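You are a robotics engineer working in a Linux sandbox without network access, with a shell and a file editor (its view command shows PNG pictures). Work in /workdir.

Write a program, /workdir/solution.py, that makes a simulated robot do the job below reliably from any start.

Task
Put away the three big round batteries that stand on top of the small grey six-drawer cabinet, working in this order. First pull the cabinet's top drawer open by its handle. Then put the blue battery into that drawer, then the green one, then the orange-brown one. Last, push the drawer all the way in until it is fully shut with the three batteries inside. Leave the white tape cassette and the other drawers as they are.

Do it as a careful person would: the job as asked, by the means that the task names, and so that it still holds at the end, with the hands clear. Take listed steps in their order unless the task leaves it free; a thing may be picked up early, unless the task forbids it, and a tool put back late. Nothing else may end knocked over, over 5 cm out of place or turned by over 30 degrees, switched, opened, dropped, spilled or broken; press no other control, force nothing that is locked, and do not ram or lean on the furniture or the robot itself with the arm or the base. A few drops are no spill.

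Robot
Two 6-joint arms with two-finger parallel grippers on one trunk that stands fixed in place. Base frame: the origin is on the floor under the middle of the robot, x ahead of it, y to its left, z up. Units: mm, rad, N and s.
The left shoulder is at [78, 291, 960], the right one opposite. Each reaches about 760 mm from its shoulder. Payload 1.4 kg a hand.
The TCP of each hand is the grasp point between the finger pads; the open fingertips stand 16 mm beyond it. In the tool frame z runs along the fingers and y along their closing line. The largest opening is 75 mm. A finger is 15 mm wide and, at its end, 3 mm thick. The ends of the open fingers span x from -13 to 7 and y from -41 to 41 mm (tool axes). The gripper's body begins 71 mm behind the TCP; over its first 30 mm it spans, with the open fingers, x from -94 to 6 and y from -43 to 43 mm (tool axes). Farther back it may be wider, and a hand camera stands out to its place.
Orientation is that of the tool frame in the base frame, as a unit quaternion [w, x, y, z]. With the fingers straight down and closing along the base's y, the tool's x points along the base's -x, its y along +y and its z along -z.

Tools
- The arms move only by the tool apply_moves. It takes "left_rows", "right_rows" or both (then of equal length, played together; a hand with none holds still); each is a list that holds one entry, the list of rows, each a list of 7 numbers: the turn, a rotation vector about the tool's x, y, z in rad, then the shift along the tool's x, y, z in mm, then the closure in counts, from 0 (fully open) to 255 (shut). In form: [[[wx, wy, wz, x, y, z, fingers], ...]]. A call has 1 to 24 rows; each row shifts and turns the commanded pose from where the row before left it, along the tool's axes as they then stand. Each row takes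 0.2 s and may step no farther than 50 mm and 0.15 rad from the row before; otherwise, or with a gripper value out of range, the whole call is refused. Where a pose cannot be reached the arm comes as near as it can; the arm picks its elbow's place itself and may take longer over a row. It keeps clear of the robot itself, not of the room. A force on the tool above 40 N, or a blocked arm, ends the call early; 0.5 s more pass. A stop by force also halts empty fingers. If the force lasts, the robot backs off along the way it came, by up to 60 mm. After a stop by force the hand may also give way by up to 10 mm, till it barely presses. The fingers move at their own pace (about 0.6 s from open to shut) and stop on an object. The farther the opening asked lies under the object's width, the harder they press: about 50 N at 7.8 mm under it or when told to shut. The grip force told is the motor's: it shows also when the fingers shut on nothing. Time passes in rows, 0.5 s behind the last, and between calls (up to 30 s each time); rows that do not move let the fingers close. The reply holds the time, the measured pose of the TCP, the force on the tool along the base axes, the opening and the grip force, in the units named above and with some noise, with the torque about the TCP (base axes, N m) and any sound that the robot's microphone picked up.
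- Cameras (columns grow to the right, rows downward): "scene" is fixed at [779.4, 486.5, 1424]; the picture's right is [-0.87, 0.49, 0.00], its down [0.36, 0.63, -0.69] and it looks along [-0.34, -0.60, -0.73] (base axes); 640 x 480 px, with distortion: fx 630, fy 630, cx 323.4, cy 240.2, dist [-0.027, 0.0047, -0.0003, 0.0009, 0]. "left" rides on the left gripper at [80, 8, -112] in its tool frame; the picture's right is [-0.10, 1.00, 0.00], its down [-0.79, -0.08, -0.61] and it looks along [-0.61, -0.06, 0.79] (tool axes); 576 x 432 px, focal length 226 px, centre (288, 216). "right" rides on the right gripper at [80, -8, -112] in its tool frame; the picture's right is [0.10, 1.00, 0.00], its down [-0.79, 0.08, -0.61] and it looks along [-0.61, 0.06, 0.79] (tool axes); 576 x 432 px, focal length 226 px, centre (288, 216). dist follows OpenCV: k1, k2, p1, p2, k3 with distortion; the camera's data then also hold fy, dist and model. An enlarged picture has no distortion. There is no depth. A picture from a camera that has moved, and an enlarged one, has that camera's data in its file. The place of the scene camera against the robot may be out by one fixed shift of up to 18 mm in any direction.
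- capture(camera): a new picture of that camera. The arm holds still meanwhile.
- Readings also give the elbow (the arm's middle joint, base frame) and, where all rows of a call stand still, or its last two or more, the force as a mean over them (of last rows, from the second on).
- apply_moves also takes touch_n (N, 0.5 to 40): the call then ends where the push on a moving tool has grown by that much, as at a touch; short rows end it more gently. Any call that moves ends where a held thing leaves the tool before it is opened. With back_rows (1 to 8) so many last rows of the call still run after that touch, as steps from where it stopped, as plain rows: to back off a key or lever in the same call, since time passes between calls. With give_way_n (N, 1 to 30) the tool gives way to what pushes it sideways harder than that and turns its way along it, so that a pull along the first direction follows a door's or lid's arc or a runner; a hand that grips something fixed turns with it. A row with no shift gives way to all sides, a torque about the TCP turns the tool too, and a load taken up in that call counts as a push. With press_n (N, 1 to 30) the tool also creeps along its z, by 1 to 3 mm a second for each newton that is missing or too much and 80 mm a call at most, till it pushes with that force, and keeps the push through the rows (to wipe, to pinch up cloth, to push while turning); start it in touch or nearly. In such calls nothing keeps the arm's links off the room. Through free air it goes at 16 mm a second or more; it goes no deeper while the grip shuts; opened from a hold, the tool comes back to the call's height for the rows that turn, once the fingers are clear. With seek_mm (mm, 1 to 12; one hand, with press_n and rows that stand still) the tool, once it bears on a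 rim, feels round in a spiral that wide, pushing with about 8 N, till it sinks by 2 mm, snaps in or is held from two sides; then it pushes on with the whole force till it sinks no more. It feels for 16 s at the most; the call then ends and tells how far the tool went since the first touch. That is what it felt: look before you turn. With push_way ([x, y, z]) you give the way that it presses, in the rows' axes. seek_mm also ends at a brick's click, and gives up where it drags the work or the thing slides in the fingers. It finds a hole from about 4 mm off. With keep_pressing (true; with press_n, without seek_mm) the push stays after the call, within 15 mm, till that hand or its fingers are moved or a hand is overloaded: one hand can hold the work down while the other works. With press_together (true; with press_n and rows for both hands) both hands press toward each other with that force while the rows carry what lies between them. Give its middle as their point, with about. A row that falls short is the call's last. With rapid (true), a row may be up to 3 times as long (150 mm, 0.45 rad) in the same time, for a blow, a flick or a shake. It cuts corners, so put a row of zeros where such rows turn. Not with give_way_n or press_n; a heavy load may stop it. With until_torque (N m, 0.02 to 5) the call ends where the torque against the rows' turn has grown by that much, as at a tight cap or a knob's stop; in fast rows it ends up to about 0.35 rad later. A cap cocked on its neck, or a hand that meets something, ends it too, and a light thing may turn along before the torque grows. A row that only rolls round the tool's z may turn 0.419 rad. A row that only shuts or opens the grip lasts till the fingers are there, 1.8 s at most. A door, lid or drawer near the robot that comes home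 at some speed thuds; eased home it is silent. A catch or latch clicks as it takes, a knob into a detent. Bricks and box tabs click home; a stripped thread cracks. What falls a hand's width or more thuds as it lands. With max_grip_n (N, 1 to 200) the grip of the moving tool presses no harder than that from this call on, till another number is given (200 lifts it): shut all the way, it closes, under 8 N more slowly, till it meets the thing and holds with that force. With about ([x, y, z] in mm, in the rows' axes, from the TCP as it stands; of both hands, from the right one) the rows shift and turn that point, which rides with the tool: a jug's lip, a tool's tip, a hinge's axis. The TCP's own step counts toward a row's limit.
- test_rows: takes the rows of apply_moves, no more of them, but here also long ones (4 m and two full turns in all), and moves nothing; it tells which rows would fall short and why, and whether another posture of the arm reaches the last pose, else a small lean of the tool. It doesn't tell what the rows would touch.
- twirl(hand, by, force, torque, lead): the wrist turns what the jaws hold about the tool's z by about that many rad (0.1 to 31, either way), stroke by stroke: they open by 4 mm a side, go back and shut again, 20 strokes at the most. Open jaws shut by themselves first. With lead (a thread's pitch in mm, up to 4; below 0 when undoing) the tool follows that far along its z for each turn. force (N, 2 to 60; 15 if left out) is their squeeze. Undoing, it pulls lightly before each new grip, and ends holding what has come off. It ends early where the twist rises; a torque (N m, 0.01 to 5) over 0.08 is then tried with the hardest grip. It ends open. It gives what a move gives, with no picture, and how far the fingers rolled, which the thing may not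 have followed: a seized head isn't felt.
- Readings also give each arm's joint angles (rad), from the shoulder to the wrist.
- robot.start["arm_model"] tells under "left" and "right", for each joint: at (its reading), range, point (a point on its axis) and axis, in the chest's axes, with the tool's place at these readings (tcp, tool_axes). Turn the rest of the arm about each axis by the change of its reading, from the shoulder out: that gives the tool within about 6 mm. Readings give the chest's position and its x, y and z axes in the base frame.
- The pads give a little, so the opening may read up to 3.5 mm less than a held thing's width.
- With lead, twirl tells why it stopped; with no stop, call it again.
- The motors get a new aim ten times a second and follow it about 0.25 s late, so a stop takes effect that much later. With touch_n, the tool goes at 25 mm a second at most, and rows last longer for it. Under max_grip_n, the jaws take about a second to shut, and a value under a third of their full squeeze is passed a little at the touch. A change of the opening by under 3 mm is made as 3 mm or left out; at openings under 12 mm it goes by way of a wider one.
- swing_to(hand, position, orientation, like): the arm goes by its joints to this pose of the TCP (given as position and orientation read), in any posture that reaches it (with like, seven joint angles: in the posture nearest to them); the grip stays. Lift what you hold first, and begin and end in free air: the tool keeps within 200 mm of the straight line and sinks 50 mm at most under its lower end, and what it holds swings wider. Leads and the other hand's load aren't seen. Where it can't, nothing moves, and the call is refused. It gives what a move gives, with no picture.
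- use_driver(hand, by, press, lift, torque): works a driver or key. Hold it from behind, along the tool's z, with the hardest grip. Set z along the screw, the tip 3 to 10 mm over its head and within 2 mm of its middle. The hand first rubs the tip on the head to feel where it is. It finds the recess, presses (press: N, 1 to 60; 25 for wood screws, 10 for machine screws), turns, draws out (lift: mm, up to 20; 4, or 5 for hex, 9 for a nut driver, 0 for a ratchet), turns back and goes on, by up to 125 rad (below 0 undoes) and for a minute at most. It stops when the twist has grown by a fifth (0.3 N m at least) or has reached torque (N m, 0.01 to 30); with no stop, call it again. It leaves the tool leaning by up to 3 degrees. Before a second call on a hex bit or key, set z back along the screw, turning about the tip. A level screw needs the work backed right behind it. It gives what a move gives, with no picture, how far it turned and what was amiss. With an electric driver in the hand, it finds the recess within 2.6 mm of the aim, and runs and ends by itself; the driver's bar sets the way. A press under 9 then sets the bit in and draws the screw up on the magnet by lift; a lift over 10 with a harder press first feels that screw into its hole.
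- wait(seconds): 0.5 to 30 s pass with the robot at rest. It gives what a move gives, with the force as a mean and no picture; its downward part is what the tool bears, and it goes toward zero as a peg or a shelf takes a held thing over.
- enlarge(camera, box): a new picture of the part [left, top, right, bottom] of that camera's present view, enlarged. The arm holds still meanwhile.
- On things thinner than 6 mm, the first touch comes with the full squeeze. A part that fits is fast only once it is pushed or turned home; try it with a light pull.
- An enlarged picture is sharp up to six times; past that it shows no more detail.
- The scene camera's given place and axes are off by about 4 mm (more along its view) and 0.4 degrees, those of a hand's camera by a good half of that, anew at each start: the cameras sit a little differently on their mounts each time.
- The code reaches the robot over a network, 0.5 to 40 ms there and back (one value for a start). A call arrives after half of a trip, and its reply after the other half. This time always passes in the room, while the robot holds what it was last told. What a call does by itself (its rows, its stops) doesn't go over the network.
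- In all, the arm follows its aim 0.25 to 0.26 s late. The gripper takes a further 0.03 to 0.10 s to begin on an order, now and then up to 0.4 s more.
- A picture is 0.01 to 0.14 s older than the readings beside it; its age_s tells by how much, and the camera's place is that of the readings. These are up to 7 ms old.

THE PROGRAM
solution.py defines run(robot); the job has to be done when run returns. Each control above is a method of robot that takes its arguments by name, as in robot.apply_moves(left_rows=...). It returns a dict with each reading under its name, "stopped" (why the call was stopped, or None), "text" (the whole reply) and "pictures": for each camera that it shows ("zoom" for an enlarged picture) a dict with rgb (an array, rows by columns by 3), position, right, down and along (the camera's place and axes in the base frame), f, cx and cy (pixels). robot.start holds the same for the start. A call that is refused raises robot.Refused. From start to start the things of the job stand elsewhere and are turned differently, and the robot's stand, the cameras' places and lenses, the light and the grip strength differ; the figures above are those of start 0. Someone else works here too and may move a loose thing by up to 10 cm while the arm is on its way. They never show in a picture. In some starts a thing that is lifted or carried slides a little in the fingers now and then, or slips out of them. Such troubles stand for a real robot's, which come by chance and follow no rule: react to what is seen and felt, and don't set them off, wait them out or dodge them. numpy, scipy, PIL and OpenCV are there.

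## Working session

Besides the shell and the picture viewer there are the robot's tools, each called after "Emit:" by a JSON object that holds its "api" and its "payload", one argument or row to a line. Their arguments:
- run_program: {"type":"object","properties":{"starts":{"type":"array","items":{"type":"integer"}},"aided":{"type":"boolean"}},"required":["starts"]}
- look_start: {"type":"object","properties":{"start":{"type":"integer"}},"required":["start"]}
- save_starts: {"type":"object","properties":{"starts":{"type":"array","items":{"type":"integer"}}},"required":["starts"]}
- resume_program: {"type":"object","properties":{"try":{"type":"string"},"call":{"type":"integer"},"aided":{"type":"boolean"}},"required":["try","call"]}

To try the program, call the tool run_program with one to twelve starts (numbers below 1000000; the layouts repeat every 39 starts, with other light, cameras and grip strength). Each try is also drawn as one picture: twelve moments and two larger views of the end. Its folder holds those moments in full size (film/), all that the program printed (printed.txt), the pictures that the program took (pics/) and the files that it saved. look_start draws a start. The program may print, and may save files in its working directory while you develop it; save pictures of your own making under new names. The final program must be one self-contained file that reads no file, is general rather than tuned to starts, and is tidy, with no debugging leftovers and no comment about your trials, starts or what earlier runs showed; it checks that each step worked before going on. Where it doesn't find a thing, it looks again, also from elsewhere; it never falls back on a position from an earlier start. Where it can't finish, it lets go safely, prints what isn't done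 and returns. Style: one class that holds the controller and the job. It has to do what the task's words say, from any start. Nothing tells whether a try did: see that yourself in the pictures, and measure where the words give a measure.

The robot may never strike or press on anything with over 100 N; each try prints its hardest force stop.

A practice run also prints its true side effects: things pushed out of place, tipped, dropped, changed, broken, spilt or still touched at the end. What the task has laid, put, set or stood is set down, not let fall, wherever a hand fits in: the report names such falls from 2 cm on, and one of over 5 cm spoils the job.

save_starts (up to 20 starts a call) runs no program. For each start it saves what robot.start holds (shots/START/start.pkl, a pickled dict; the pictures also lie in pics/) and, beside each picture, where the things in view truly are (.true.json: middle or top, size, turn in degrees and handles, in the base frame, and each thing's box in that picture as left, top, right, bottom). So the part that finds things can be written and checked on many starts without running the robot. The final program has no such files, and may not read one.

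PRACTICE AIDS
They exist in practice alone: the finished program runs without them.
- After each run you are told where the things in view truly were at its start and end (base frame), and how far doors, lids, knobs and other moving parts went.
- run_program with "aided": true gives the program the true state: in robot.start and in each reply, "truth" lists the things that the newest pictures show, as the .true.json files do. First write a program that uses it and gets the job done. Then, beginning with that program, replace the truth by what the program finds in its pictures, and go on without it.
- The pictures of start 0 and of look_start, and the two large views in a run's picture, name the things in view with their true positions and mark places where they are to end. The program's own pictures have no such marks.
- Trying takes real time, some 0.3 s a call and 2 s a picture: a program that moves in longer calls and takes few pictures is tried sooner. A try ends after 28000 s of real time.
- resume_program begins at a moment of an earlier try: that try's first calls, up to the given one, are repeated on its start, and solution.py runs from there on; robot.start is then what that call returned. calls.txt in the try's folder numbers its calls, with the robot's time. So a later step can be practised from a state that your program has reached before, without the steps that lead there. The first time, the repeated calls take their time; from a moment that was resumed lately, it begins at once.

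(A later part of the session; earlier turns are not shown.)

```bash
cd /workdir; cat src/d_cells.py src/e_arm.py src/f_ctl.py
```

```text
# ------------------------------------------------------------------ seeing the batteries
# A battery is a pose: the origin in the middle of its coloured band, z along its axis.

DIRECTIONS = np.array([[np.cos(a), np.sin(a)] for a in np.arange(32) * np.pi / 16])


def grey_of(view, camera=None):
    """The colour that grey has in this picture: that of the cabinet's top, else of the whole."""
    pixels = view["rgb"][view["free"]][::7]
    if camera is not None:
        spots = grid(np.arange(10, DEPTH, 12), np.arange(-130, 131, 12), [TOP])
        ok, row, col = in_sight(view, project(view, camera, spots))
        if ok.sum() > 150:
            pixels = view["rgb"][row[ok], col[ok]]
    shares = np.median(pixels / (pixels.sum(axis=1, keepdims=True) + 1.0), axis=0)
    return shares / shares.mean() * max(np.median(pixels), 60)


def colour_blobs(view, colour, grey):
    """The outlines of the patches of one colour, each as the corners of its convex hull."""
    light = cv2.GaussianBlur(view["rgb"].astype(np.float32), (0, 0), 0.7) / grey.astype(np.float32)
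    offset = (light - light.mean(axis=2, keepdims=True)) / (light.sum(axis=2, keepdims=True) + 0.1)
    wanted = np.array(colour) - 1 / 3
    amount = offset @ unit(wanted)
    mask = (amount > 0.42 * np.linalg.norm(wanted)) & (amount > 0.94 * np.linalg.norm(offset, axis=2))
    mask = cv2.medianBlur((mask & view["free"]).astype(np.uint8), 3)
    count, labels = cv2.connectedComponents(cv2.dilate(mask, np.ones((7, 7))))
    labels *= mask
    areas = np.bincount(labels.ravel(), minlength=count)
    largest = [k for k in 1 + np.argsort(-areas[1:])[:12] if areas[k] >= 20]
    return [cv2.convexHull(cv2.findNonZero((labels == k).astype(np.uint8)))[:, 0].astype(float) for k in largest]


def blob_spot(view, camera, blob, height):
    """Where the middle of a blob lies if it is at that height, and its area there in mm2."""
    way = ray(view, camera, (blob.min(0) + blob.max(0)) / 2)
    distance = (height - camera[2, 3]) / way[2] if abs(way[2]) > 0.02 else -1
    if distance < 30:
        return np.full(3, np.inf), 0.0
    slant = way @ camera[:3, 2]
    area = cv2.contourArea(blob.astype(np.float32)) * (distance / view["f"]) ** 2 * slant ** 3
    return camera[:3, 3] + distance * way, area


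def band_points(cell, eye, rings=2):
    """Points on the side of a battery's band that faces the eye."""
    local = (eye - cell[:3, 3]) @ cell[:3, :3]
    spread = np.arccos(min(CELL_RADIUS / max(np.hypot(*local[:2]), 1e-6), 0.999))
    angles = np.arctan2(local[1], local[0]) + np.linspace(-spread, spread, 21)
    ring = CELL_RADIUS * np.c_[np.cos(angles), np.sin(angles), 0 * angles]
    return carry(cell, np.concatenate([ring + z * Z for z in np.linspace(-BAND_HALF, BAND_HALF, rings)]))


def overlap(view, camera, blob, cell, slide):
    """How well a blob covers what can be seen of a battery's band, from 0 to 1."""
    points = band_points(cell, camera[:3, 3], rings=9)
    pixels = project(view, camera, points)
    seen = in_sight(view, pixels, 0)[0] & ~hidden(camera[:3, 3], points, slide)
    if seen.mean() < 0.15:
        return 0.0
    model, blob = cv2.convexHull(pixels[seen].astype(np.float32)), cv2.convexHull(blob.astype(np.float32))
    shared = cv2.intersectConvexConvex(model, blob)[0]
    return min(shared / (cv2.contourArea(model) + cv2.contourArea(blob) - shared + 1e-6), 1.0)


def fit_cell(view, camera, blob, cell, freedoms, slide):
    """Move a battery till its band's outline meets the blob's.

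    Each row of `freedoms` is a shift and a turn by which the battery may well be off."""
    eye = camera[:3, 3]
    outline = (blob @ DIRECTIONS.T).max(0) + 1.2
    clear = in_sight(view, blob[(blob @ DIRECTIONS.T).argmax(0)] + 3 * DIRECTIONS, 0)[0]

    def moved(amounts):
        change = amounts @ freedoms
        return nudged(cell, change[:3], change[3:])

    def extents(points):
        return np.nan_to_num(project(view, camera, points) @ DIRECTIONS.T, nan=-1e3)

    def misfit(amounts, weights):
        return np.r_[(extents(band_points(moved(amounts), eye)).max(0) - outline) * weights, amounts]

    amounts = np.zeros(len(freedoms))
    for scale in (50.0, 3.0, 1.5):
        points = band_points(moved(amounts), eye)
        reached = extents(points)
        extremes = points[reached.argmax(0)]
        use = clear & in_sight(view, project(view, camera, extremes), 0)[0] & ~hidden(eye, extremes, slide)
        weights = 0.35 * use / np.hypot(1, (reached.max(0) - outline) / scale)
        amounts = least_squares(misfit, amounts, args=(weights,), max_nfev=8).x
    return moved(amounts)


def is_standing(cell):
    return abs(cell[2, 2]) > 0.7


def width_across(tool, cell):
    """How wide a battery is between a tool's fingers."""
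    return CELL_LENGTH if abs(tool[:3, 1] @ cell[:3, 2]) > 0.7 else 2 * CELL_RADIUS


def in_drawer(cell):
    return cell[2, 3] < DRAWER_TOP


def rest_height(standing):
    """The height of the band's middle over what a battery rests on."""
    return BAND_MIDDLE if standing else CELL_RADIUS


def over(level, spot, slide, margin):
    """Whether a spot lies over the cabinet's top or over the open part of the drawer."""
    low, high, half = (0, DEPTH, HALF_WIDTH) if level == TOP else (PANEL - slide, 60, INNER_Y)
    return ((spot[..., 0] > low - margin) & (spot[..., 0] < high + margin)
            & (np.abs(spot[..., 1]) < half + margin))


def cell_guesses(view, camera, blobs, slide):
    """Batteries at rest that could explain the blobs, each with its blob."""
    guesses = []
    for blob, level in itertools.product(blobs, (TOP, FLOOR) if slide > 50 else (TOP,)):
        for standing in (True, False):
            spot, area = blob_spot(view, camera, blob, level + rest_height(standing))
            if not (150 < area < 3000 and over(level, spot, slide, 40)):
                continue
            freedoms = np.diag([30, 30, 1.5, 0, 0, 0.6])[[0, 1, 2] if standing else [0, 1, 2, 5]]
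            fits = [fit_cell(view, camera, blob, pose(spot, axes), freedoms, slide)
                    for axes in ([np.eye(3)] if standing else aim(np.radians([0, 45, 90, 135]), np.pi / 2))]
            match, cell = max(((overlap(view, camera, blob, c, slide), c) for c in fits), key=lambda m: m[0])
            if match > 0.55 and over(level, cell[:3, 3], slide, 3):
                guesses.append((cell, blob))
                if match > 0.92:
                    break
    return guesses


def batteries_spot(views):
    """Roughly where the batteries stand in the base frame: the best group of patches of their colours and size."""
    found = []
    for view, (name, colour) in itertools.product(views, COLOURS.items()):
        for blob in colour_blobs(view, colour, grey_of(view)):
            spot, area = blob_spot(view, view["camera"], blob, TOP + BAND_MIDDLE)
            if 400 < area < 1800 and spot[0] > 200 and np.hypot(*spot[:2]) < 1100:
                found.append(((view["name"], name), spot))
    groups = [{key: other for key, other in sorted(found, key=lambda f: -np.linalg.norm(f[1] - spot))
               if np.linalg.norm(other - spot) < 260} for _, spot in found]
    group = max(groups, key=len, default={})
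    return np.mean(list(group.values()), axis=0) if len(group) >= 2 else None


# ------------------------------------------------------------------ the arm and the gripper

def arm_posture(shoulder, tools):
    """For tool poses in the base frame: the six joint angles, the stretch, and each joint's twist at the TCP."""
    position, axes = tools[..., :3, 3], tools[..., :3, :3]
    wrist = position - axes @ TCP_FROM_WRIST
    out = wrist - shoulder
    heading = np.arctan2(out[..., 1], out[..., 0])
    plane = turn_about(Z, heading)
    local = np.swapaxes(plane, -1, -2) @ axes
    pitch = np.arctan2(local[..., 0, 2], local[..., 2, 2]) % (2 * np.pi)
    ahead = np.hypot(out[..., 0], out[..., 1]) - SHOULDER_OUT - WRIST_LINK * np.sin(pitch)
    up = out[..., 2] - WRIST_LINK * np.cos(pitch)
    stretch = np.hypot(ahead, up)
    bend = np.arccos(np.clip((stretch ** 2 - UPPER_ARM ** 2 - FOREARM ** 2) / (2 * UPPER_ARM * FOREARM), -1, 1))
    lift = np.arctan2(ahead, up) - np.arctan2(FOREARM * np.sin(bend), UPPER_ARM + FOREARM * np.cos(bend))
    elbow = bend + FOREARM_BEND
    angles = np.stack([heading, lift, elbow, pitch - lift - elbow, np.arcsin(np.clip(-local[..., 1, 2], -1, 1)),
                       np.arctan2(local[..., 1, 0], local[..., 1, 1])], -1)

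    def in_plane(angle):
        return np.sin(angle)[..., None] * plane[..., 0] + np.cos(angle)[..., None] * Z

    upper = shoulder + SHOULDER_OUT * plane[..., 0]
    joints = [(shoulder, plane[..., 2]), (upper, plane[..., 1]), (upper + UPPER_ARM * in_plane(lift), plane[..., 1]),
              (wrist - WRIST_LINK * in_plane(pitch), plane[..., 1]), (wrist, in_plane(pitch + np.pi / 2)),
              (wrist, axes[..., 2])]
    twists = [np.concatenate([np.cross(axis, position - point), axis], -1) for point, axis in joints]
    return angles, stretch, np.stack(twists, -1)


def finger_points(opening):
    """Points on the two fingers, in the tool's frame."""
    points = []
    for z, back, thickness in ((16, -11, 3.5), (5, -18, 6.5), (-6, -27, 10), (-17, -36, 14), (-28, -45, 20),
                               (-40, -64, 28.5), (-58, -94, 28.5)):
        for x in np.linspace(7, back, 2 + (-back) // 24):
            points += [(x, opening / 2, z), (x, opening / 2 + thickness, z)]
    return np.array(points), np.array(points) * [1, -1, 1]


def gripper_balls(hand, opening):
    """Balls (x, y, z, radius) that make up the gripper with its camera, in the tool's frame."""
    housing = CAMERA_HOUSING + (8 if hand == "left" else -8) * Y
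    corners = housing + grid((-12, 12), (-12, 12), (-12, 12)) @ turn_about(Y, -0.66).T
    points = np.concatenate([*finger_points(opening), corners])
    balls = [np.c_[points, np.zeros(len(points))], [[*housing, 13]],
             grid((-2, -44, -86), np.arange(-50, 51, 20), [-68], [9]),
             grid(np.arange(0, 71, 17), [housing[1]], [-118], [8]),
             grid([-44], [0], (-100, -130, -166, -200), [33]), [[-112, 0, -166, 44]]]
    return np.concatenate(balls)


def cell_balls(cell):
    """Balls that outline a battery: along its middle, and points round both rims."""
    ring = CELL_RADIUS * np.c_[DIRECTIONS[::4], np.zeros(8)]
    low, high = -BAND_MIDDLE, CELL_LENGTH - BAND_MIDDLE
    points = np.concatenate([ring + low * Z, ring + high * Z, [(low + CELL_RADIUS) * Z, (high - CELL_RADIUS) * Z]])
    return np.c_[carry(cell, points), np.r_[np.zeros(16), CELL_RADIUS, CELL_RADIUS]]


def clearance(tools, balls, boxes, cylinders):
    """For each tool pose, the least gap between the balls and the boxes and cylinders (pose, radius, low, high)."""
    tools = tools.astype(np.float32)
    points = balls[:, :3].astype(np.float32) @ np.swapaxes(tools[..., :3, :3], -1, -2) + tools[..., None, :3, 3]

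    def gap(outside):
        return np.sqrt(sum(np.maximum(d, 0) ** 2 for d in outside)) + np.minimum(np.maximum.reduce(outside), 0)

    least = np.full(points.shape[:-1], 1e3, np.float32)
    for low, high in np.asarray(boxes, np.float32):
        outside = [np.maximum(low[i] - points[..., i], points[..., i] - high[i]) for i in range(3)]
        least = np.minimum(least, gap(outside))
    for frame, radius, low, high in cylinders:
        x, y, z = np.moveaxis((points - frame[:3, 3].astype(np.float32)) @ frame[:3, :3].astype(np.float32), -1, 0)
        least = np.minimum(least, gap([np.hypot(x, y) - radius, np.maximum(low - z, z - high)]))
    return (least - balls[:, 3]).min(-1)


def hide_gripper(view, mount, opening, border=4.0):
    """Take the gripper out of the free part of a hand camera's picture; `mount` is the camera in the tool's frame."""
    covered = np.zeros(view["free"].shape, np.uint8)
    for finger in finger_points(opening):
        for z0, z1 in itertools.pairwise(np.unique(finger[:, 2])):
            part = finger[(finger[:, 2] == z0) | (finger[:, 2] == z1)]
            cv2.fillConvexPoly(covered, cv2.convexHull(project(view, mount, part).astype(np.int32)), 1)
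    body = grid((-94, 8), (-60, 60), (-57, -125))
    cv2.fillConvexPoly(covered, cv2.convexHull(project(view, mount, body).astype(np.int32)), 1)
    view["free"] &= cv2.distanceTransform(1 - covered, cv2.DIST_L2, 3) > border * view["f"] / 140


class BatteryJob:
    """The robot's controller and the job. Poses are true ones in the cabinet's frame unless said otherwise."""

    # Where the parts of the calibration lie in the state: the cabinet (x, y, heading), the scene
    # camera (shift, turn), and for each arm its joints' offsets and the tool's further shift and turn.
    PARTS = {"cabinet": slice(0, 3), "scene": slice(3, 9), "left": slice(9, 21), "right": slice(21, 33)}
    SIGMAS = np.r_[60, 60, 0.12, [11] * 3, [0.006] * 3, ([0.016] * 3 + [0.036] * 3 + [4] * 3 + [0.008] * 3) * 2]
    DRIFT = {"scene": np.repeat([0.7, 0.0005], 3), "hand": np.repeat([0, 1.2, 0.006], [6, 3, 3])}

    WIDE_OPEN = 260.0
    LOOKOUT_REACH = 350.0
    REST_ROWS = 3
    LEAST_SLACK = 5.0
    FIRM_BITE = 6.0
    LIGHT_GRIP = 7.0
    WRIST_NEAREST = 250.0

    def __init__(self, robot):
        self.robot, self.reading = robot, robot.start
        self.command, self.opening, self.shoulder, self.limits, self.mount, self.first_twists = ({} for _ in range(6))
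        chest = np.array(robot.start["chest position"])
        for hand in HANDS:
            model = robot.start["arm_model"][hand]
            self.command[hand] = self.read_pose(hand)
            self.opening[hand] = robot.start[hand + "_width"]
            self.shoulder[hand] = chest + [*model["point"][0][:2], model["point"][1][2]]
            self.first_twists[hand] = arm_posture(self.shoulder[hand], self.command[hand])[2]
            ranges = np.delete(model["range"], 2, axis=0)
            ranges[0], ranges[2, 0], ranges[4] = (-2.0, 2.0), -np.inf, ranges[4] - np.pi / 2
            self.limits[hand] = ranges.T
            self.mount[hand] = inverse(self.command[hand]) @ make_view(robot.start["pictures"][hand])["camera"]
        self.scene = make_view(robot.start["pictures"]["scene"])
        self.lens = {"scene": self.scene, **{hand: make_view(robot.start["pictures"][hand]) for hand in HANDS}}
        self.state, self.covariance = np.zeros(len(self.SIGMAS)), np.diag(self.SIGMAS ** 2)
        self.slide, self.cells, self.cassette = 0.0, {}, None
        self.holding, self.firm, self.grey = None, False, {}
        self.steps = ["open the top drawer", *(f"put the {name} battery in" for name in COLOURS), "shut the drawer"]

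    # -------------------------------------------------------------- readings and their correction

    def read_pose(self, hand):
        """The tool's pose as the motors tell it, in the base frame."""
        w, x, y, z = self.reading[hand + "_orientation"]
        return pose(self.reading[hand + "_position"], Rotation.from_quat([x, y, z, w]).as_matrix())

    def width(self, hand):
        return self.reading[hand + "_width"]

    def cabinet(self, state=None):
        x, y, heading = (self.state if state is None else state)[self.PARTS["cabinet"]]
        return pose([x, y, 0], turn_about(Z, heading))

    def reading_error(self, hand, read, state):
        """The shift and the turn from tool poses as read to the true ones; the shift grows from the first pose on."""
        offsets = state[self.PARTS[hand]]
        twist = arm_posture(self.shoulder[hand], read)[2] @ offsets[:6]
        shift = twist[..., :3] - self.first_twists[hand][:3] @ offsets[:6] + offsets[6:9]
        return shift, twist[..., 3:] + read[..., :3, :3] @ offsets[9:]

    def true_pose(self, hand, read=None, state=None):
        read = self.read_pose(hand) if read is None else read
        state = self.state if state is None else state
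        return inverse(self.cabinet(state)) @ nudged(read, *self.reading_error(hand, read, state))

    def as_read(self, hand, tools):
        """What the motors would tell with the tool at these poses."""
        read = true = self.cabinet() @ tools
        for _ in range(2):
            shift, rotvec = self.reading_error(hand, read, self.state)
            read = nudged(true, -shift, -rotvec)
        return read

    def slack(self, hand, tools):
        """How far these poses truly leave the arm from its full stretch."""
        return FULL_STRETCH - arm_posture(self.shoulder[hand], self.cabinet() @ tools)[1]

    def room(self, hand, tools):
        """How far these poses leave the joints from their ends (rad) and the arm from its full stretch (mm)."""
        angles, stretch, _ = arm_posture(self.shoulder[hand], self.as_read(hand, tools))
        low, high = self.limits[hand]
        joints = np.minimum(angles - low, high - angles).min(-1)
        return joints, np.minimum(FULL_STRETCH - stretch, self.slack(hand, tools))

    def shoulder_at(self, hand):
        return carry(inverse(self.cabinet()), self.shoulder[hand])

    def heading_to(self, hand, points):
        out = points - self.shoulder_at(hand)
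        return np.arctan2(out[..., 1], out[..., 0])

    # -------------------------------------------------------------- moving

    def rows_for(self, hand, path):
        """The rows that take the command through poses as read."""
        closure = round(255 * (1 - self.opening[hand] / FULL_OPENING))
        steps = [inverse(a) @ b for a, b in zip([self.command[hand], *path], path)]
        return [[*rotvec_of(step[:3, :3]).tolist(), *step[:3, 3].tolist(), closure] for step in steps]

    def within_reach(self, hand, read):
        """Poses as read, drawn back on the level to where they just straighten the arm if they lie farther out."""
        for _ in range(4):
            excess = np.maximum(arm_posture(self.shoulder[hand], read)[1] - FULL_STRETCH - 2, 0)
            read = nudged(read, -excess[..., None] * unit((read[..., :3, 3] - self.shoulder[hand]) * [1, 1, 0]))
        return read

    def eased(self, hand, path):
        """A path with its rows halved wherever a stretched arm's elbow would turn so fast that the hand sways."""
        for _ in range(5):
            bend = arm_posture(self.shoulder[hand], np.array(path))[0][:, 2] - FOREARM_BEND
            for i in np.flatnonzero(np.abs(np.diff(np.log(bend + 0.2))) > 0.1)[::-1]:
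                path.insert(i + 1, halfway(path[i], path[i + 1]))
        return path

    def leading(self, hand, corners, step):
        """Commands that run ahead of a path by as much as the joints' friction will hold the tool back."""
        path = np.array([self.read_pose(hand), *along_path([self.read_pose(hand), *corners], step)])
        angles, _, twists = arm_posture(self.shoulder[hand], path)
        lead = (twists[1:] @ (FRICTION_LAG * np.tanh(np.diff(angles, axis=0) / 0.004))[..., None])[..., 0]
        return nudged(path[1:], lead[:, :3], lead[:, 3:])

    def play(self, hand, corners, step=48.0, **options):
        """Take the command through poses as read and let the arm come to rest. Returns why it ended early, if so."""
        path = along_path([self.command[hand], *self.within_reach(hand, np.array(corners))], step, 0.145)
        path = self.eased(hand, [self.command[hand], *path])[1:] + [path[-1]] * self.REST_ROWS
        for first in range(0, len(path), 24):
            part = path[first:first + 24]
            self.reading = self.robot.apply_moves(**{hand + "_rows": [self.rows_for(hand, part)]}, **options)
            short = [text for key, text in self.reading.items() if "out of reach" in key]
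            if self.reading["stopped"] or short:
                self.command[hand] = self.read_pose(hand)
                return self.reading["stopped"] or short[0]
            self.command[hand] = part[-1]
        return None

    def move(self, hand, corners, step=38.0):
        trouble = self.play(hand, self.leading(hand, self.as_read(hand, np.array(corners)), step))
        if trouble:
            raise InterruptedError(f"the {hand} arm was stopped: {trouble}")

    def shift(self, hand, by, step=20.0, rotvec=(0, 0, 0)):
        """Shift the command, so that what it already makes up for stays made up for."""
        axes = self.cabinet()[:3, :3]
        return self.play(hand, [nudged(self.command[hand], axes @ by, axes @ rotvec)], step)

    def settle(self, hand, target, tolerance=1.5, tries=4):
        """Make up for the joints' friction until the tool is at the target."""
        goal = self.as_read(hand, target)
        for _ in range(tries):
            miss = difference(goal, self.read_pose(hand))
            command = nudged(self.command[hand], miss[:3], 0.5 * miss[3:])
            if np.linalg.norm(miss[:3]) < tolerance or np.linalg.norm(command[:3, 3] - goal[:3, 3]) > 22:
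                break
            self.play(hand, [command])
        return np.linalg.norm(difference(goal, self.read_pose(hand))[:3])

    def grip(self, hand, opening, force=200.0):
        """Open or shut the fingers and wait for them."""
        self.opening[hand] = opening
        self.play(hand, [self.command[hand]], max_grip_n=force)
        return self.width(hand)

    def first_short_row(self, hand, corners):
        """The index of the first of these poses that the robot says it cannot get to, else their number."""
        reply = self.robot.test_rows(**{hand + "_rows": [self.rows_for(hand, self.as_read(hand, np.array(corners)))]})
        short = [text for key, text in reply.items() if "fall short" in key and "row" in str(text)]
        return int(re.search(r"\d+", short[0]).group()) - 1 if short else len(corners)

    def can_pass(self, hand, corners):
        return self.first_short_row(hand, corners) == len(corners)

    # -------------------------------------------------------------- seeing

    def camera_of(self, view, state=None):
        state = self.state if state is None else state
        if view["name"] == "scene":
            offsets = state[self.PARTS["scene"]]
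            return inverse(self.cabinet(state)) @ nudged(view["camera"], offsets[:3], offsets[3:])
        mount = self.mount[view["name"]]
        return self.true_pose(view["name"], view["camera"] @ inverse(mount), state) @ mount

    def picture(self, name, around=None, size=None):
        """A new picture, enlarged to about `size` mm around a point of the cabinet's frame if one is given."""
        box = None
        if around is not None:
            lens = self.lens[name]
            camera = self.camera_of(lens) if name == "scene" else self.true_pose(name) @ self.mount[name]
            frame = np.array(lens["free"].shape[::-1])
            part = size * lens["f"] / np.linalg.norm(around - camera[:3, 3]) / frame[0]
            half = np.clip(part, 0.2, 1) * frame / 2
            middle = np.clip(project(lens, camera, around), half, frame - half)
            if part < 0.9 and np.isfinite(middle).all():
                box = [int(v) for v in (*(middle - half), *(middle + half))]
        reply = self.robot.enlarge(camera=name, box=box) if box else self.robot.capture(camera=name)
        view = make_view(reply["pictures"]["zoom" if box else name], name)
        if name != "scene":
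            hide_gripper(view, self.mount[name], self.width(name))
        return view

    def calibrate(self, view, start=None):
        """Correct the state by where the cabinet's edges lie in a picture. Returns their support, 0 if too weak."""
        name, part = view["name"], self.PARTS[view["name"]]
        covariance = self.covariance.copy()
        covariance[part, part] += np.diag(self.DRIFT["scene" if name == "scene" else "hand"] ** 2)
        expected = self.camera_of(view)
        slopes = np.zeros((6, len(self.state)))
        for i in np.r_[self.PARTS["cabinet"], part]:
            probe = 0.01 * self.SIGMAS[i]
            slopes[:, i] = difference(self.camera_of(view, self.state + probe * np.eye(len(self.state))[i]),
                                      expected) / probe
        spread = slopes @ covariance @ slopes.T
        if start is None:
            camera, support, share, information = track_camera(view, expected, self.slide, spread)
        else:
            pieces = edge_pieces(start[:3, 3], self.slide)
            camera, support, share, information = refine_camera(view, start, pieces, expected, np.linalg.inv(spread))
        if support < 15 or share < 0.5:
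            return 0.0
        gain = covariance @ slopes.T @ np.linalg.inv(spread)
        for _ in range(2):
            self.state = self.state + gain @ difference(camera, self.camera_of(view))
        self.covariance = covariance + gain @ (np.linalg.inv(information) - spread) @ gain.T
        return support

    def look(self, name, around=None, size=None):
        view = self.picture(name, around, size)
        view["support"] = self.calibrate(view)
        return view

    def look_round(self):
        """Pictures of the cabinet's top and the drawer by all cameras."""
        middle = np.array([(DEPTH - self.slide) / 2, 0, TOP])
        return [self.look(name, middle, 650 + self.slide) for name in ("scene", *HANDS)]

    def best_cell(self, name, views):
        """The battery at rest that best explains all the pictures, or None."""
        seen = []
        for view in views:
            camera = self.camera_of(view)
            seen.append((view, camera, colour_blobs(view, COLOURS[name], grey_of(view, camera))))
        best, most = None, 0.6
        for view, camera, blobs in seen:
            for cell, _ in cell_guesses(view, camera, blobs, self.slide):
                score = sum(max((overlap(v, c, blob, cell, self.slide) for blob in b), default=0) for v, c, b in seen)
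                score *= 1.0 if is_standing(cell) else 0.93
                if score > most:
                    best, most = cell, score
        return best

    def note_things(self, views):
        """Note where the batteries and the cassette are. Returns the names of the batteries seen."""
        found = {name: cell for name in COLOURS if (cell := self.best_cell(name, views)) is not None}
        self.cells.update(found)
        labels = []
        for view in views:
            camera = self.camera_of(view)
            for blob in colour_blobs(view, CASSETTE_LABEL, grey_of(view, camera)):
                spot, area = blob_spot(view, camera, blob, TOP + CASSETTE_HEIGHT)
                if 500 < area < 5000 and over(TOP, spot, 0, 0):
                    labels.append((cv2.contourArea(blob.astype(np.float32)), spot))
        if labels:
            self.cassette = max(labels, key=lambda label: label[0])[1]
        return set(found)

    def measure_slide(self, views):
        """How far the pictures show the drawer drawn out, by the dark gap behind its front; None if there is none."""
        cameras = [self.camera_of(view) for view in views]
        slides = np.arange(PANEL + 8, 330)
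        steps = [np.mean([step_across(v, c, PANEL - slide) for v, c in zip(views, cameras)]) for slide in slides]
        return float(slides[np.argmax(steps)]) if max(steps) > 0.4 else None
```

```bash
cd /workdir; cat src/g_plan.py
```

```text
    # -------------------------------------------------------------- planning

    def cylinders(self, without=None, margin=0.0):
        """The loose things, as `clearance` takes them."""
        things = [(cell, CELL_RADIUS + margin, -BAND_MIDDLE - (0 if is_standing(cell) else 1),
                   CELL_LENGTH - BAND_MIDDLE + (1 if is_standing(cell) else 14))
                  for name, cell in self.cells.items() if name != without]
        if self.cassette is not None:
            things.append((pose(self.cassette, np.eye(3)), CASSETTE_RADIUS + margin, -CASSETTE_HEIGHT, 0))
        return things

    def boxes(self):
        """The cabinet, the drawer and its handle."""
        handle = [(-self.slide - HANDLE_OUT - BAR / 2, -62, HANDLE_Z - 9), (-self.slide, 62, HANDLE_Z + 9)]
        return np.concatenate([cabinet_boxes(self.slide), [handle]])

    def route(self, hand, goal, balls, rises, gap, without=None, start=None):
        """Corners of a way up, across and down to the goal: the lowest one that is clear and within reach."""
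        start = self.true_pose(hand) if start is None else start
        level = max(start[2, 3], goal[2, 3])
        across = unit(np.cross(Z, goal[:3, 3] - start[:3, 3]))
        for rise, aside in itertools.product(rises, (0, 50, -50, 100, -100)):
            a, b = (nudged(end, (level + rise - end[2, 3]) * Z) for end in (start, goal))
            corners = [a, nudged(halfway(a, b), aside * across), b]
            path = along_path([a, *corners], 12)
            joints, stretch = self.room(hand, path)
            if aside and without and abs(corners[1][1, 3]) > INNER_Y:
                continue
            if (joints.min() > 0.03 and stretch.min() > 1
                    and clearance(path, balls, self.boxes(), self.cylinders(without)).min() > gap):
                return [*corners, goal]
        return None

    def grasp_choices(self, hand, cell):
        """Tool poses that would take a battery, with how far the fingers' ends pass its widest part."""
        if is_standing(cell):
            headings = self.heading_to(hand, cell[:3, 3]) + np.radians([-4, 4, *np.arange(-70, 71, 10)])
            kinds = [(tilt, 16, 15) for tilt in (10, 18, 25, 32, 38, 44, 49, 54, 59)]
            kinds += [(tilt, 9, 12) for tilt in (54, 59, 63)]
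            headings, tilts, bites, depths = np.array([(heading, *kind) for heading in headings for kind in kinds]).T
            spots = cell[:3, 3] + (CELL_LENGTH - BAND_MIDDLE - depths[:, None]) * Z
        else:
            along = np.arctan2(cell[1, 2], cell[0, 2])
            headings, tilts, bites = grid(along + np.arange(4) * np.pi / 2, range(-30, 51, 10), (9, 6)).T
            spots = cell[:3, 3]
        axes = aim(headings, np.radians(tilts))
        tools = pose(spots - (FINGER_END - bites[:, None]) * axes[..., 2], axes)
        keep = self.room(hand, tools)[1] > self.LEAST_SLACK
        return tools[keep], bites[keep]

    def stretched_choices(self, hand, cell):
        """The same for the arm at its full stretch: the farther the battery, the flatter and higher the fingers."""
        headings = self.heading_to(hand, cell[:3, 3]) + np.radians(np.arange(-15, 16, 3))
        kinds = (49, 25), (54, 24), (57, 22), (60, 19), (63, 15), (66, 11), (68, 8), (70, 4)
        headings, tilts, depths = np.array([(heading, *kind) for heading in headings for kind in kinds]).T
        axes = aim(headings, np.radians(tilts))
        ends = cell[:3, 3] + (CELL_LENGTH - BAND_MIDDLE - depths[:, None]) * Z
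        tools, bites = pose(ends - FINGER_END * axes[..., 2], axes), 0
        for _ in range(3):
            slack = self.slack(hand, tools)
            tools, bites = nudged(tools, slack[:, None] * unit(axes[..., 2] * [1, 1, 0])), bites + slack
        keep = (bites > -9) & (bites < 20) & is_standing(cell)
        return tools[keep], bites[keep]

    def hover_over(self, hand, grasps):
        """Poses behind and above grasps, with all of the gripper higher than the batteries."""
        balls = gripper_balls(hand, FULL_OPENING)
        lowest = (grasps[..., 2:3, :3] @ balls[:, :3].T - balls[:, 3]).min(-1) + grasps[..., 2:3, 3]
        rise = np.maximum(TOP + CELL_LENGTH + 18 - lowest, 50)
        return nudged(grasps, rise * Z - 25 * grasps[..., :3, 2] * [1, 1, 0])

    def grasp_plans(self, hand, name):
        """The feasible ways for a hand to take a battery, as (merit, tool pose, tilt, bite, opening)."""
        cell, plans = self.cells[name], []
        tools, bites = map(np.concatenate, zip(self.grasp_choices(hand, cell), self.stretched_choices(hand, cell)))
        if not len(tools):
            return plans
        tilts = np.round(np.degrees(np.arccos(-tools[:, 2, 2])))
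        widths = np.array([width_across(tool, cell) for tool in tools])
        joints, stretch = self.room(hand, tools)
        hovers = self.hover_over(hand, tools)
        joints = np.minimum(joints, self.room(hand, hovers)[0])
        way = tools + np.array([0, 0.25, 0.5, 0.75])[:, None, None, None] * (hovers - tools)
        for opening in (FULL_OPENING, 58.0):
            balls = gripper_balls(hand, opening)
            gaps = np.minimum(clearance(way, balls, [], self.cylinders(name)).min(0),
                              clearance(tools, balls, self.boxes(), []) + 3)
            merits = (1.5 * np.minimum(gaps, 16) + 0.4 * np.clip(stretch, 0, 20) + 25 * np.minimum(joints, 0.25)
                      + 2 * np.minimum(bites, 15) + 2 * np.minimum(bites, 5) - 0.12 * np.abs(tilts - 20)
                      + 0.15 * opening - 0.3 * widths)
            plans += [(merits[i], tools[i], tilts[i], bites[i], opening)
                      for i in np.flatnonzero((gaps > 4) & (joints > 0.06) & (opening > widths + 12))]
        return sorted(plans, key=lambda plan: -plan[0])

    def resting(self, cell):
        """The battery's axes, turned the least that lets it stand or lie flat."""
        axis = cell[:3, 2]
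        wanted = np.sign(axis[2]) * Z if is_standing(cell) else unit(axis * [1, 1, 0])
        return turn(unit(np.cross(axis, wanted)) * np.arccos(np.clip(axis @ wanted, -1, 1))) @ cell[:3, :3]

    def place_plans(self, hand, name, tool, cell, opening, level):
        """Where a battery, held as `cell` in `tool`, can be set down on the drawer's floor or
        the cabinet's top, as (merit, tool pose, battery pose), best first."""
        standing = is_standing(cell)
        height = level + rest_height(standing)
        if level == FLOOR:
            spots = grid(np.arange(-28, PANEL - self.slide + 25, -14), np.arange(-70, 71, 14), [height])
        else:
            spots = grid(np.arange(40, 260, 20), np.arange(-100, 101, 20), [height])
        if not len(spots):
            return []
        held = inverse(tool) @ cell
        axes = self.resting(cell)
        closing = (axes @ held[:3, :3].T)[:, 1]
        turns = (self.heading_to(hand, spots)[:, None] + np.radians(np.arange(-50, 51, 10))
                 - np.arctan2(-closing[0], closing[1]))
        cells = pose(spots[:, None], turn_about(Z, turns) @ axes).reshape(-1, 4, 4)
        tools = cells @ inverse(held)
        joints, stretch = self.room(hand, tools)
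        wrists = carry(self.cabinet(), tools[:, :3, 3] - tools[:, :3, :3] @ TCP_FROM_WRIST)
        keep = (joints > 0.1) & (stretch > 6) & (wrists[:, 0] > self.WRIST_NEAREST)
        if not keep.any():
            return []
        cells, tools, joints, stretch = cells[keep], tools[keep], joints[keep], stretch[keep]
        things, balls = self.cylinders(name), gripper_balls(hand, opening)
        gaps = clearance(tools, balls, [], things)
        for rise in (0, 25, 50) if level == FLOOR else (0,):
            gaps = np.minimum(gaps, clearance(nudged(tools, rise * Z), balls, self.boxes(), []) + 12 * (level == TOP))
        outline = cell_balls(np.eye(4))
        beside = clearance(cells, outline, [], things)
        gaps = np.minimum(gaps, beside)
        merits = 1.5 * np.minimum(gaps, 18) + 0.2 * np.minimum(stretch, 25) + 25 * np.minimum(joints, 0.3)
        spots = cells[:, :3, 3]
        if level == FLOOR:
            walls = clearance(nudged(cells, 40 * Z), outline, self.boxes(), [])
            gaps = np.minimum(gaps, walls)
            merits += 0.5 * np.minimum(walls, 24) + 0.03 * np.abs(spots[:, 1]) + 0.015 * spots[:, 0]
        else:
            nearest = np.min([np.linalg.norm((spots - self.shoulder_at(h))[:, :2], axis=1) for h in HANDS], axis=0)
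            merits += 0.3 * np.minimum(beside, 70) - 0.15 * nearest
        return [(merits[i], tools[i], cells[i]) for i in np.argsort(-merits)[:40] if gaps[i] > 7]

    def plan_pick(self, name, hands=HANDS):
        """The best way to take a battery, as (hand, tool pose, bite, opening), or None."""
        cell, ranked = self.cells[name], []
        for hand in hands:
            tried = set()
            for merit, tool, tilt, bite, opening in self.grasp_plans(hand, name):
                kind = tilt, width_across(tool, cell)
                if kind in tried or len(tried) == 5:
                    continue
                tried.add(kind)
                places = bite >= self.FIRM_BITE and self.place_plans(
                    hand, name, tool, cell, self.release_opening(tool, cell), FLOOR)
                ranked.append((merit + (places[0][0] if places else 20), (hand, tool, bite, opening)))
        return max(ranked, key=lambda plan: plan[0])[1] if ranked else None

    def release_opening(self, tool, cell):
        return min(width_across(tool, cell) + 21, FULL_OPENING)

    def handle_pose(self, slide, roll, lean):
        """The grip on the handle: one finger behind the bar, leaning away from the cabinet while that is near."""
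        tilt = np.radians(np.interp(slide, [0, 20, 130], [35, 35, 10]))
        axes = aim(0, tilt) @ turn_about(Z, roll) @ turn_about(Y, lean)
        return pose([-slide - HANDLE_OUT, 0, HANDLE_Z] - 2 * axes[:, 2], axes)

    def handle_approach(self, grip):
        """From well above the handle to just before the fingers are round it."""
        if grip[0, 3] > -120:
            before = nudged(grip, -45 * unit(grip[:3, 2] - 0.3 * Z))
            offsets = (-10, 130), (-5, 20)
        else:
            before = nudged(grip, -50 * unit(grip[:3, 2] * [0.4, 1, 1]))
            offsets = (80, 130), (2, 12)
        return [*(nudged(before, [x, 0, TOP + z - before[2, 3]]) for x, z in offsets), before]

    def plan_handle(self, slides):
        """The hand and the grip that can take the drawer farthest through these slides and get away from it,
        as (hand, roll, lean, how many of the slides), or None."""
        ranked = []
        for hand, roll, lean in itertools.product(HANDS, np.radians([-90, 90]), np.radians([0, -12, 12, -24, 24])):
            grips = [self.handle_pose(slide, roll, lean) for slide in slides]
            ways = np.array([[*self.handle_approach(grip), grip] for grip in grips])
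            joints, stretch = (room.min(1) for room in self.room(hand, ways))
            fine = np.cumprod((joints > 0.12) & (stretch > 8)).sum()
            if fine > 1:
                merit = min(joints[:fine].min(), 0.3) + min(stretch[:fine].min(), 30) / 100 - 0.3 * abs(lean)
                ranked.append((merit, hand, roll, lean, ways[:fine]))
        best, most = None, 1
        for _, hand, roll, lean, ways in sorted(ranked, key=lambda plan: -plan[0]):
            count = len(ways)
            if count > most:
                count = self.first_short_row(hand, [*ways[0, :3], *ways[:, 3]]) - 3
            while count > most and not self.can_pass(hand, along_path(ways[count - 1], 25)):
                count -= 1
            if count > most:
                best, most = (hand, roll, lean, count), count
        return best
```

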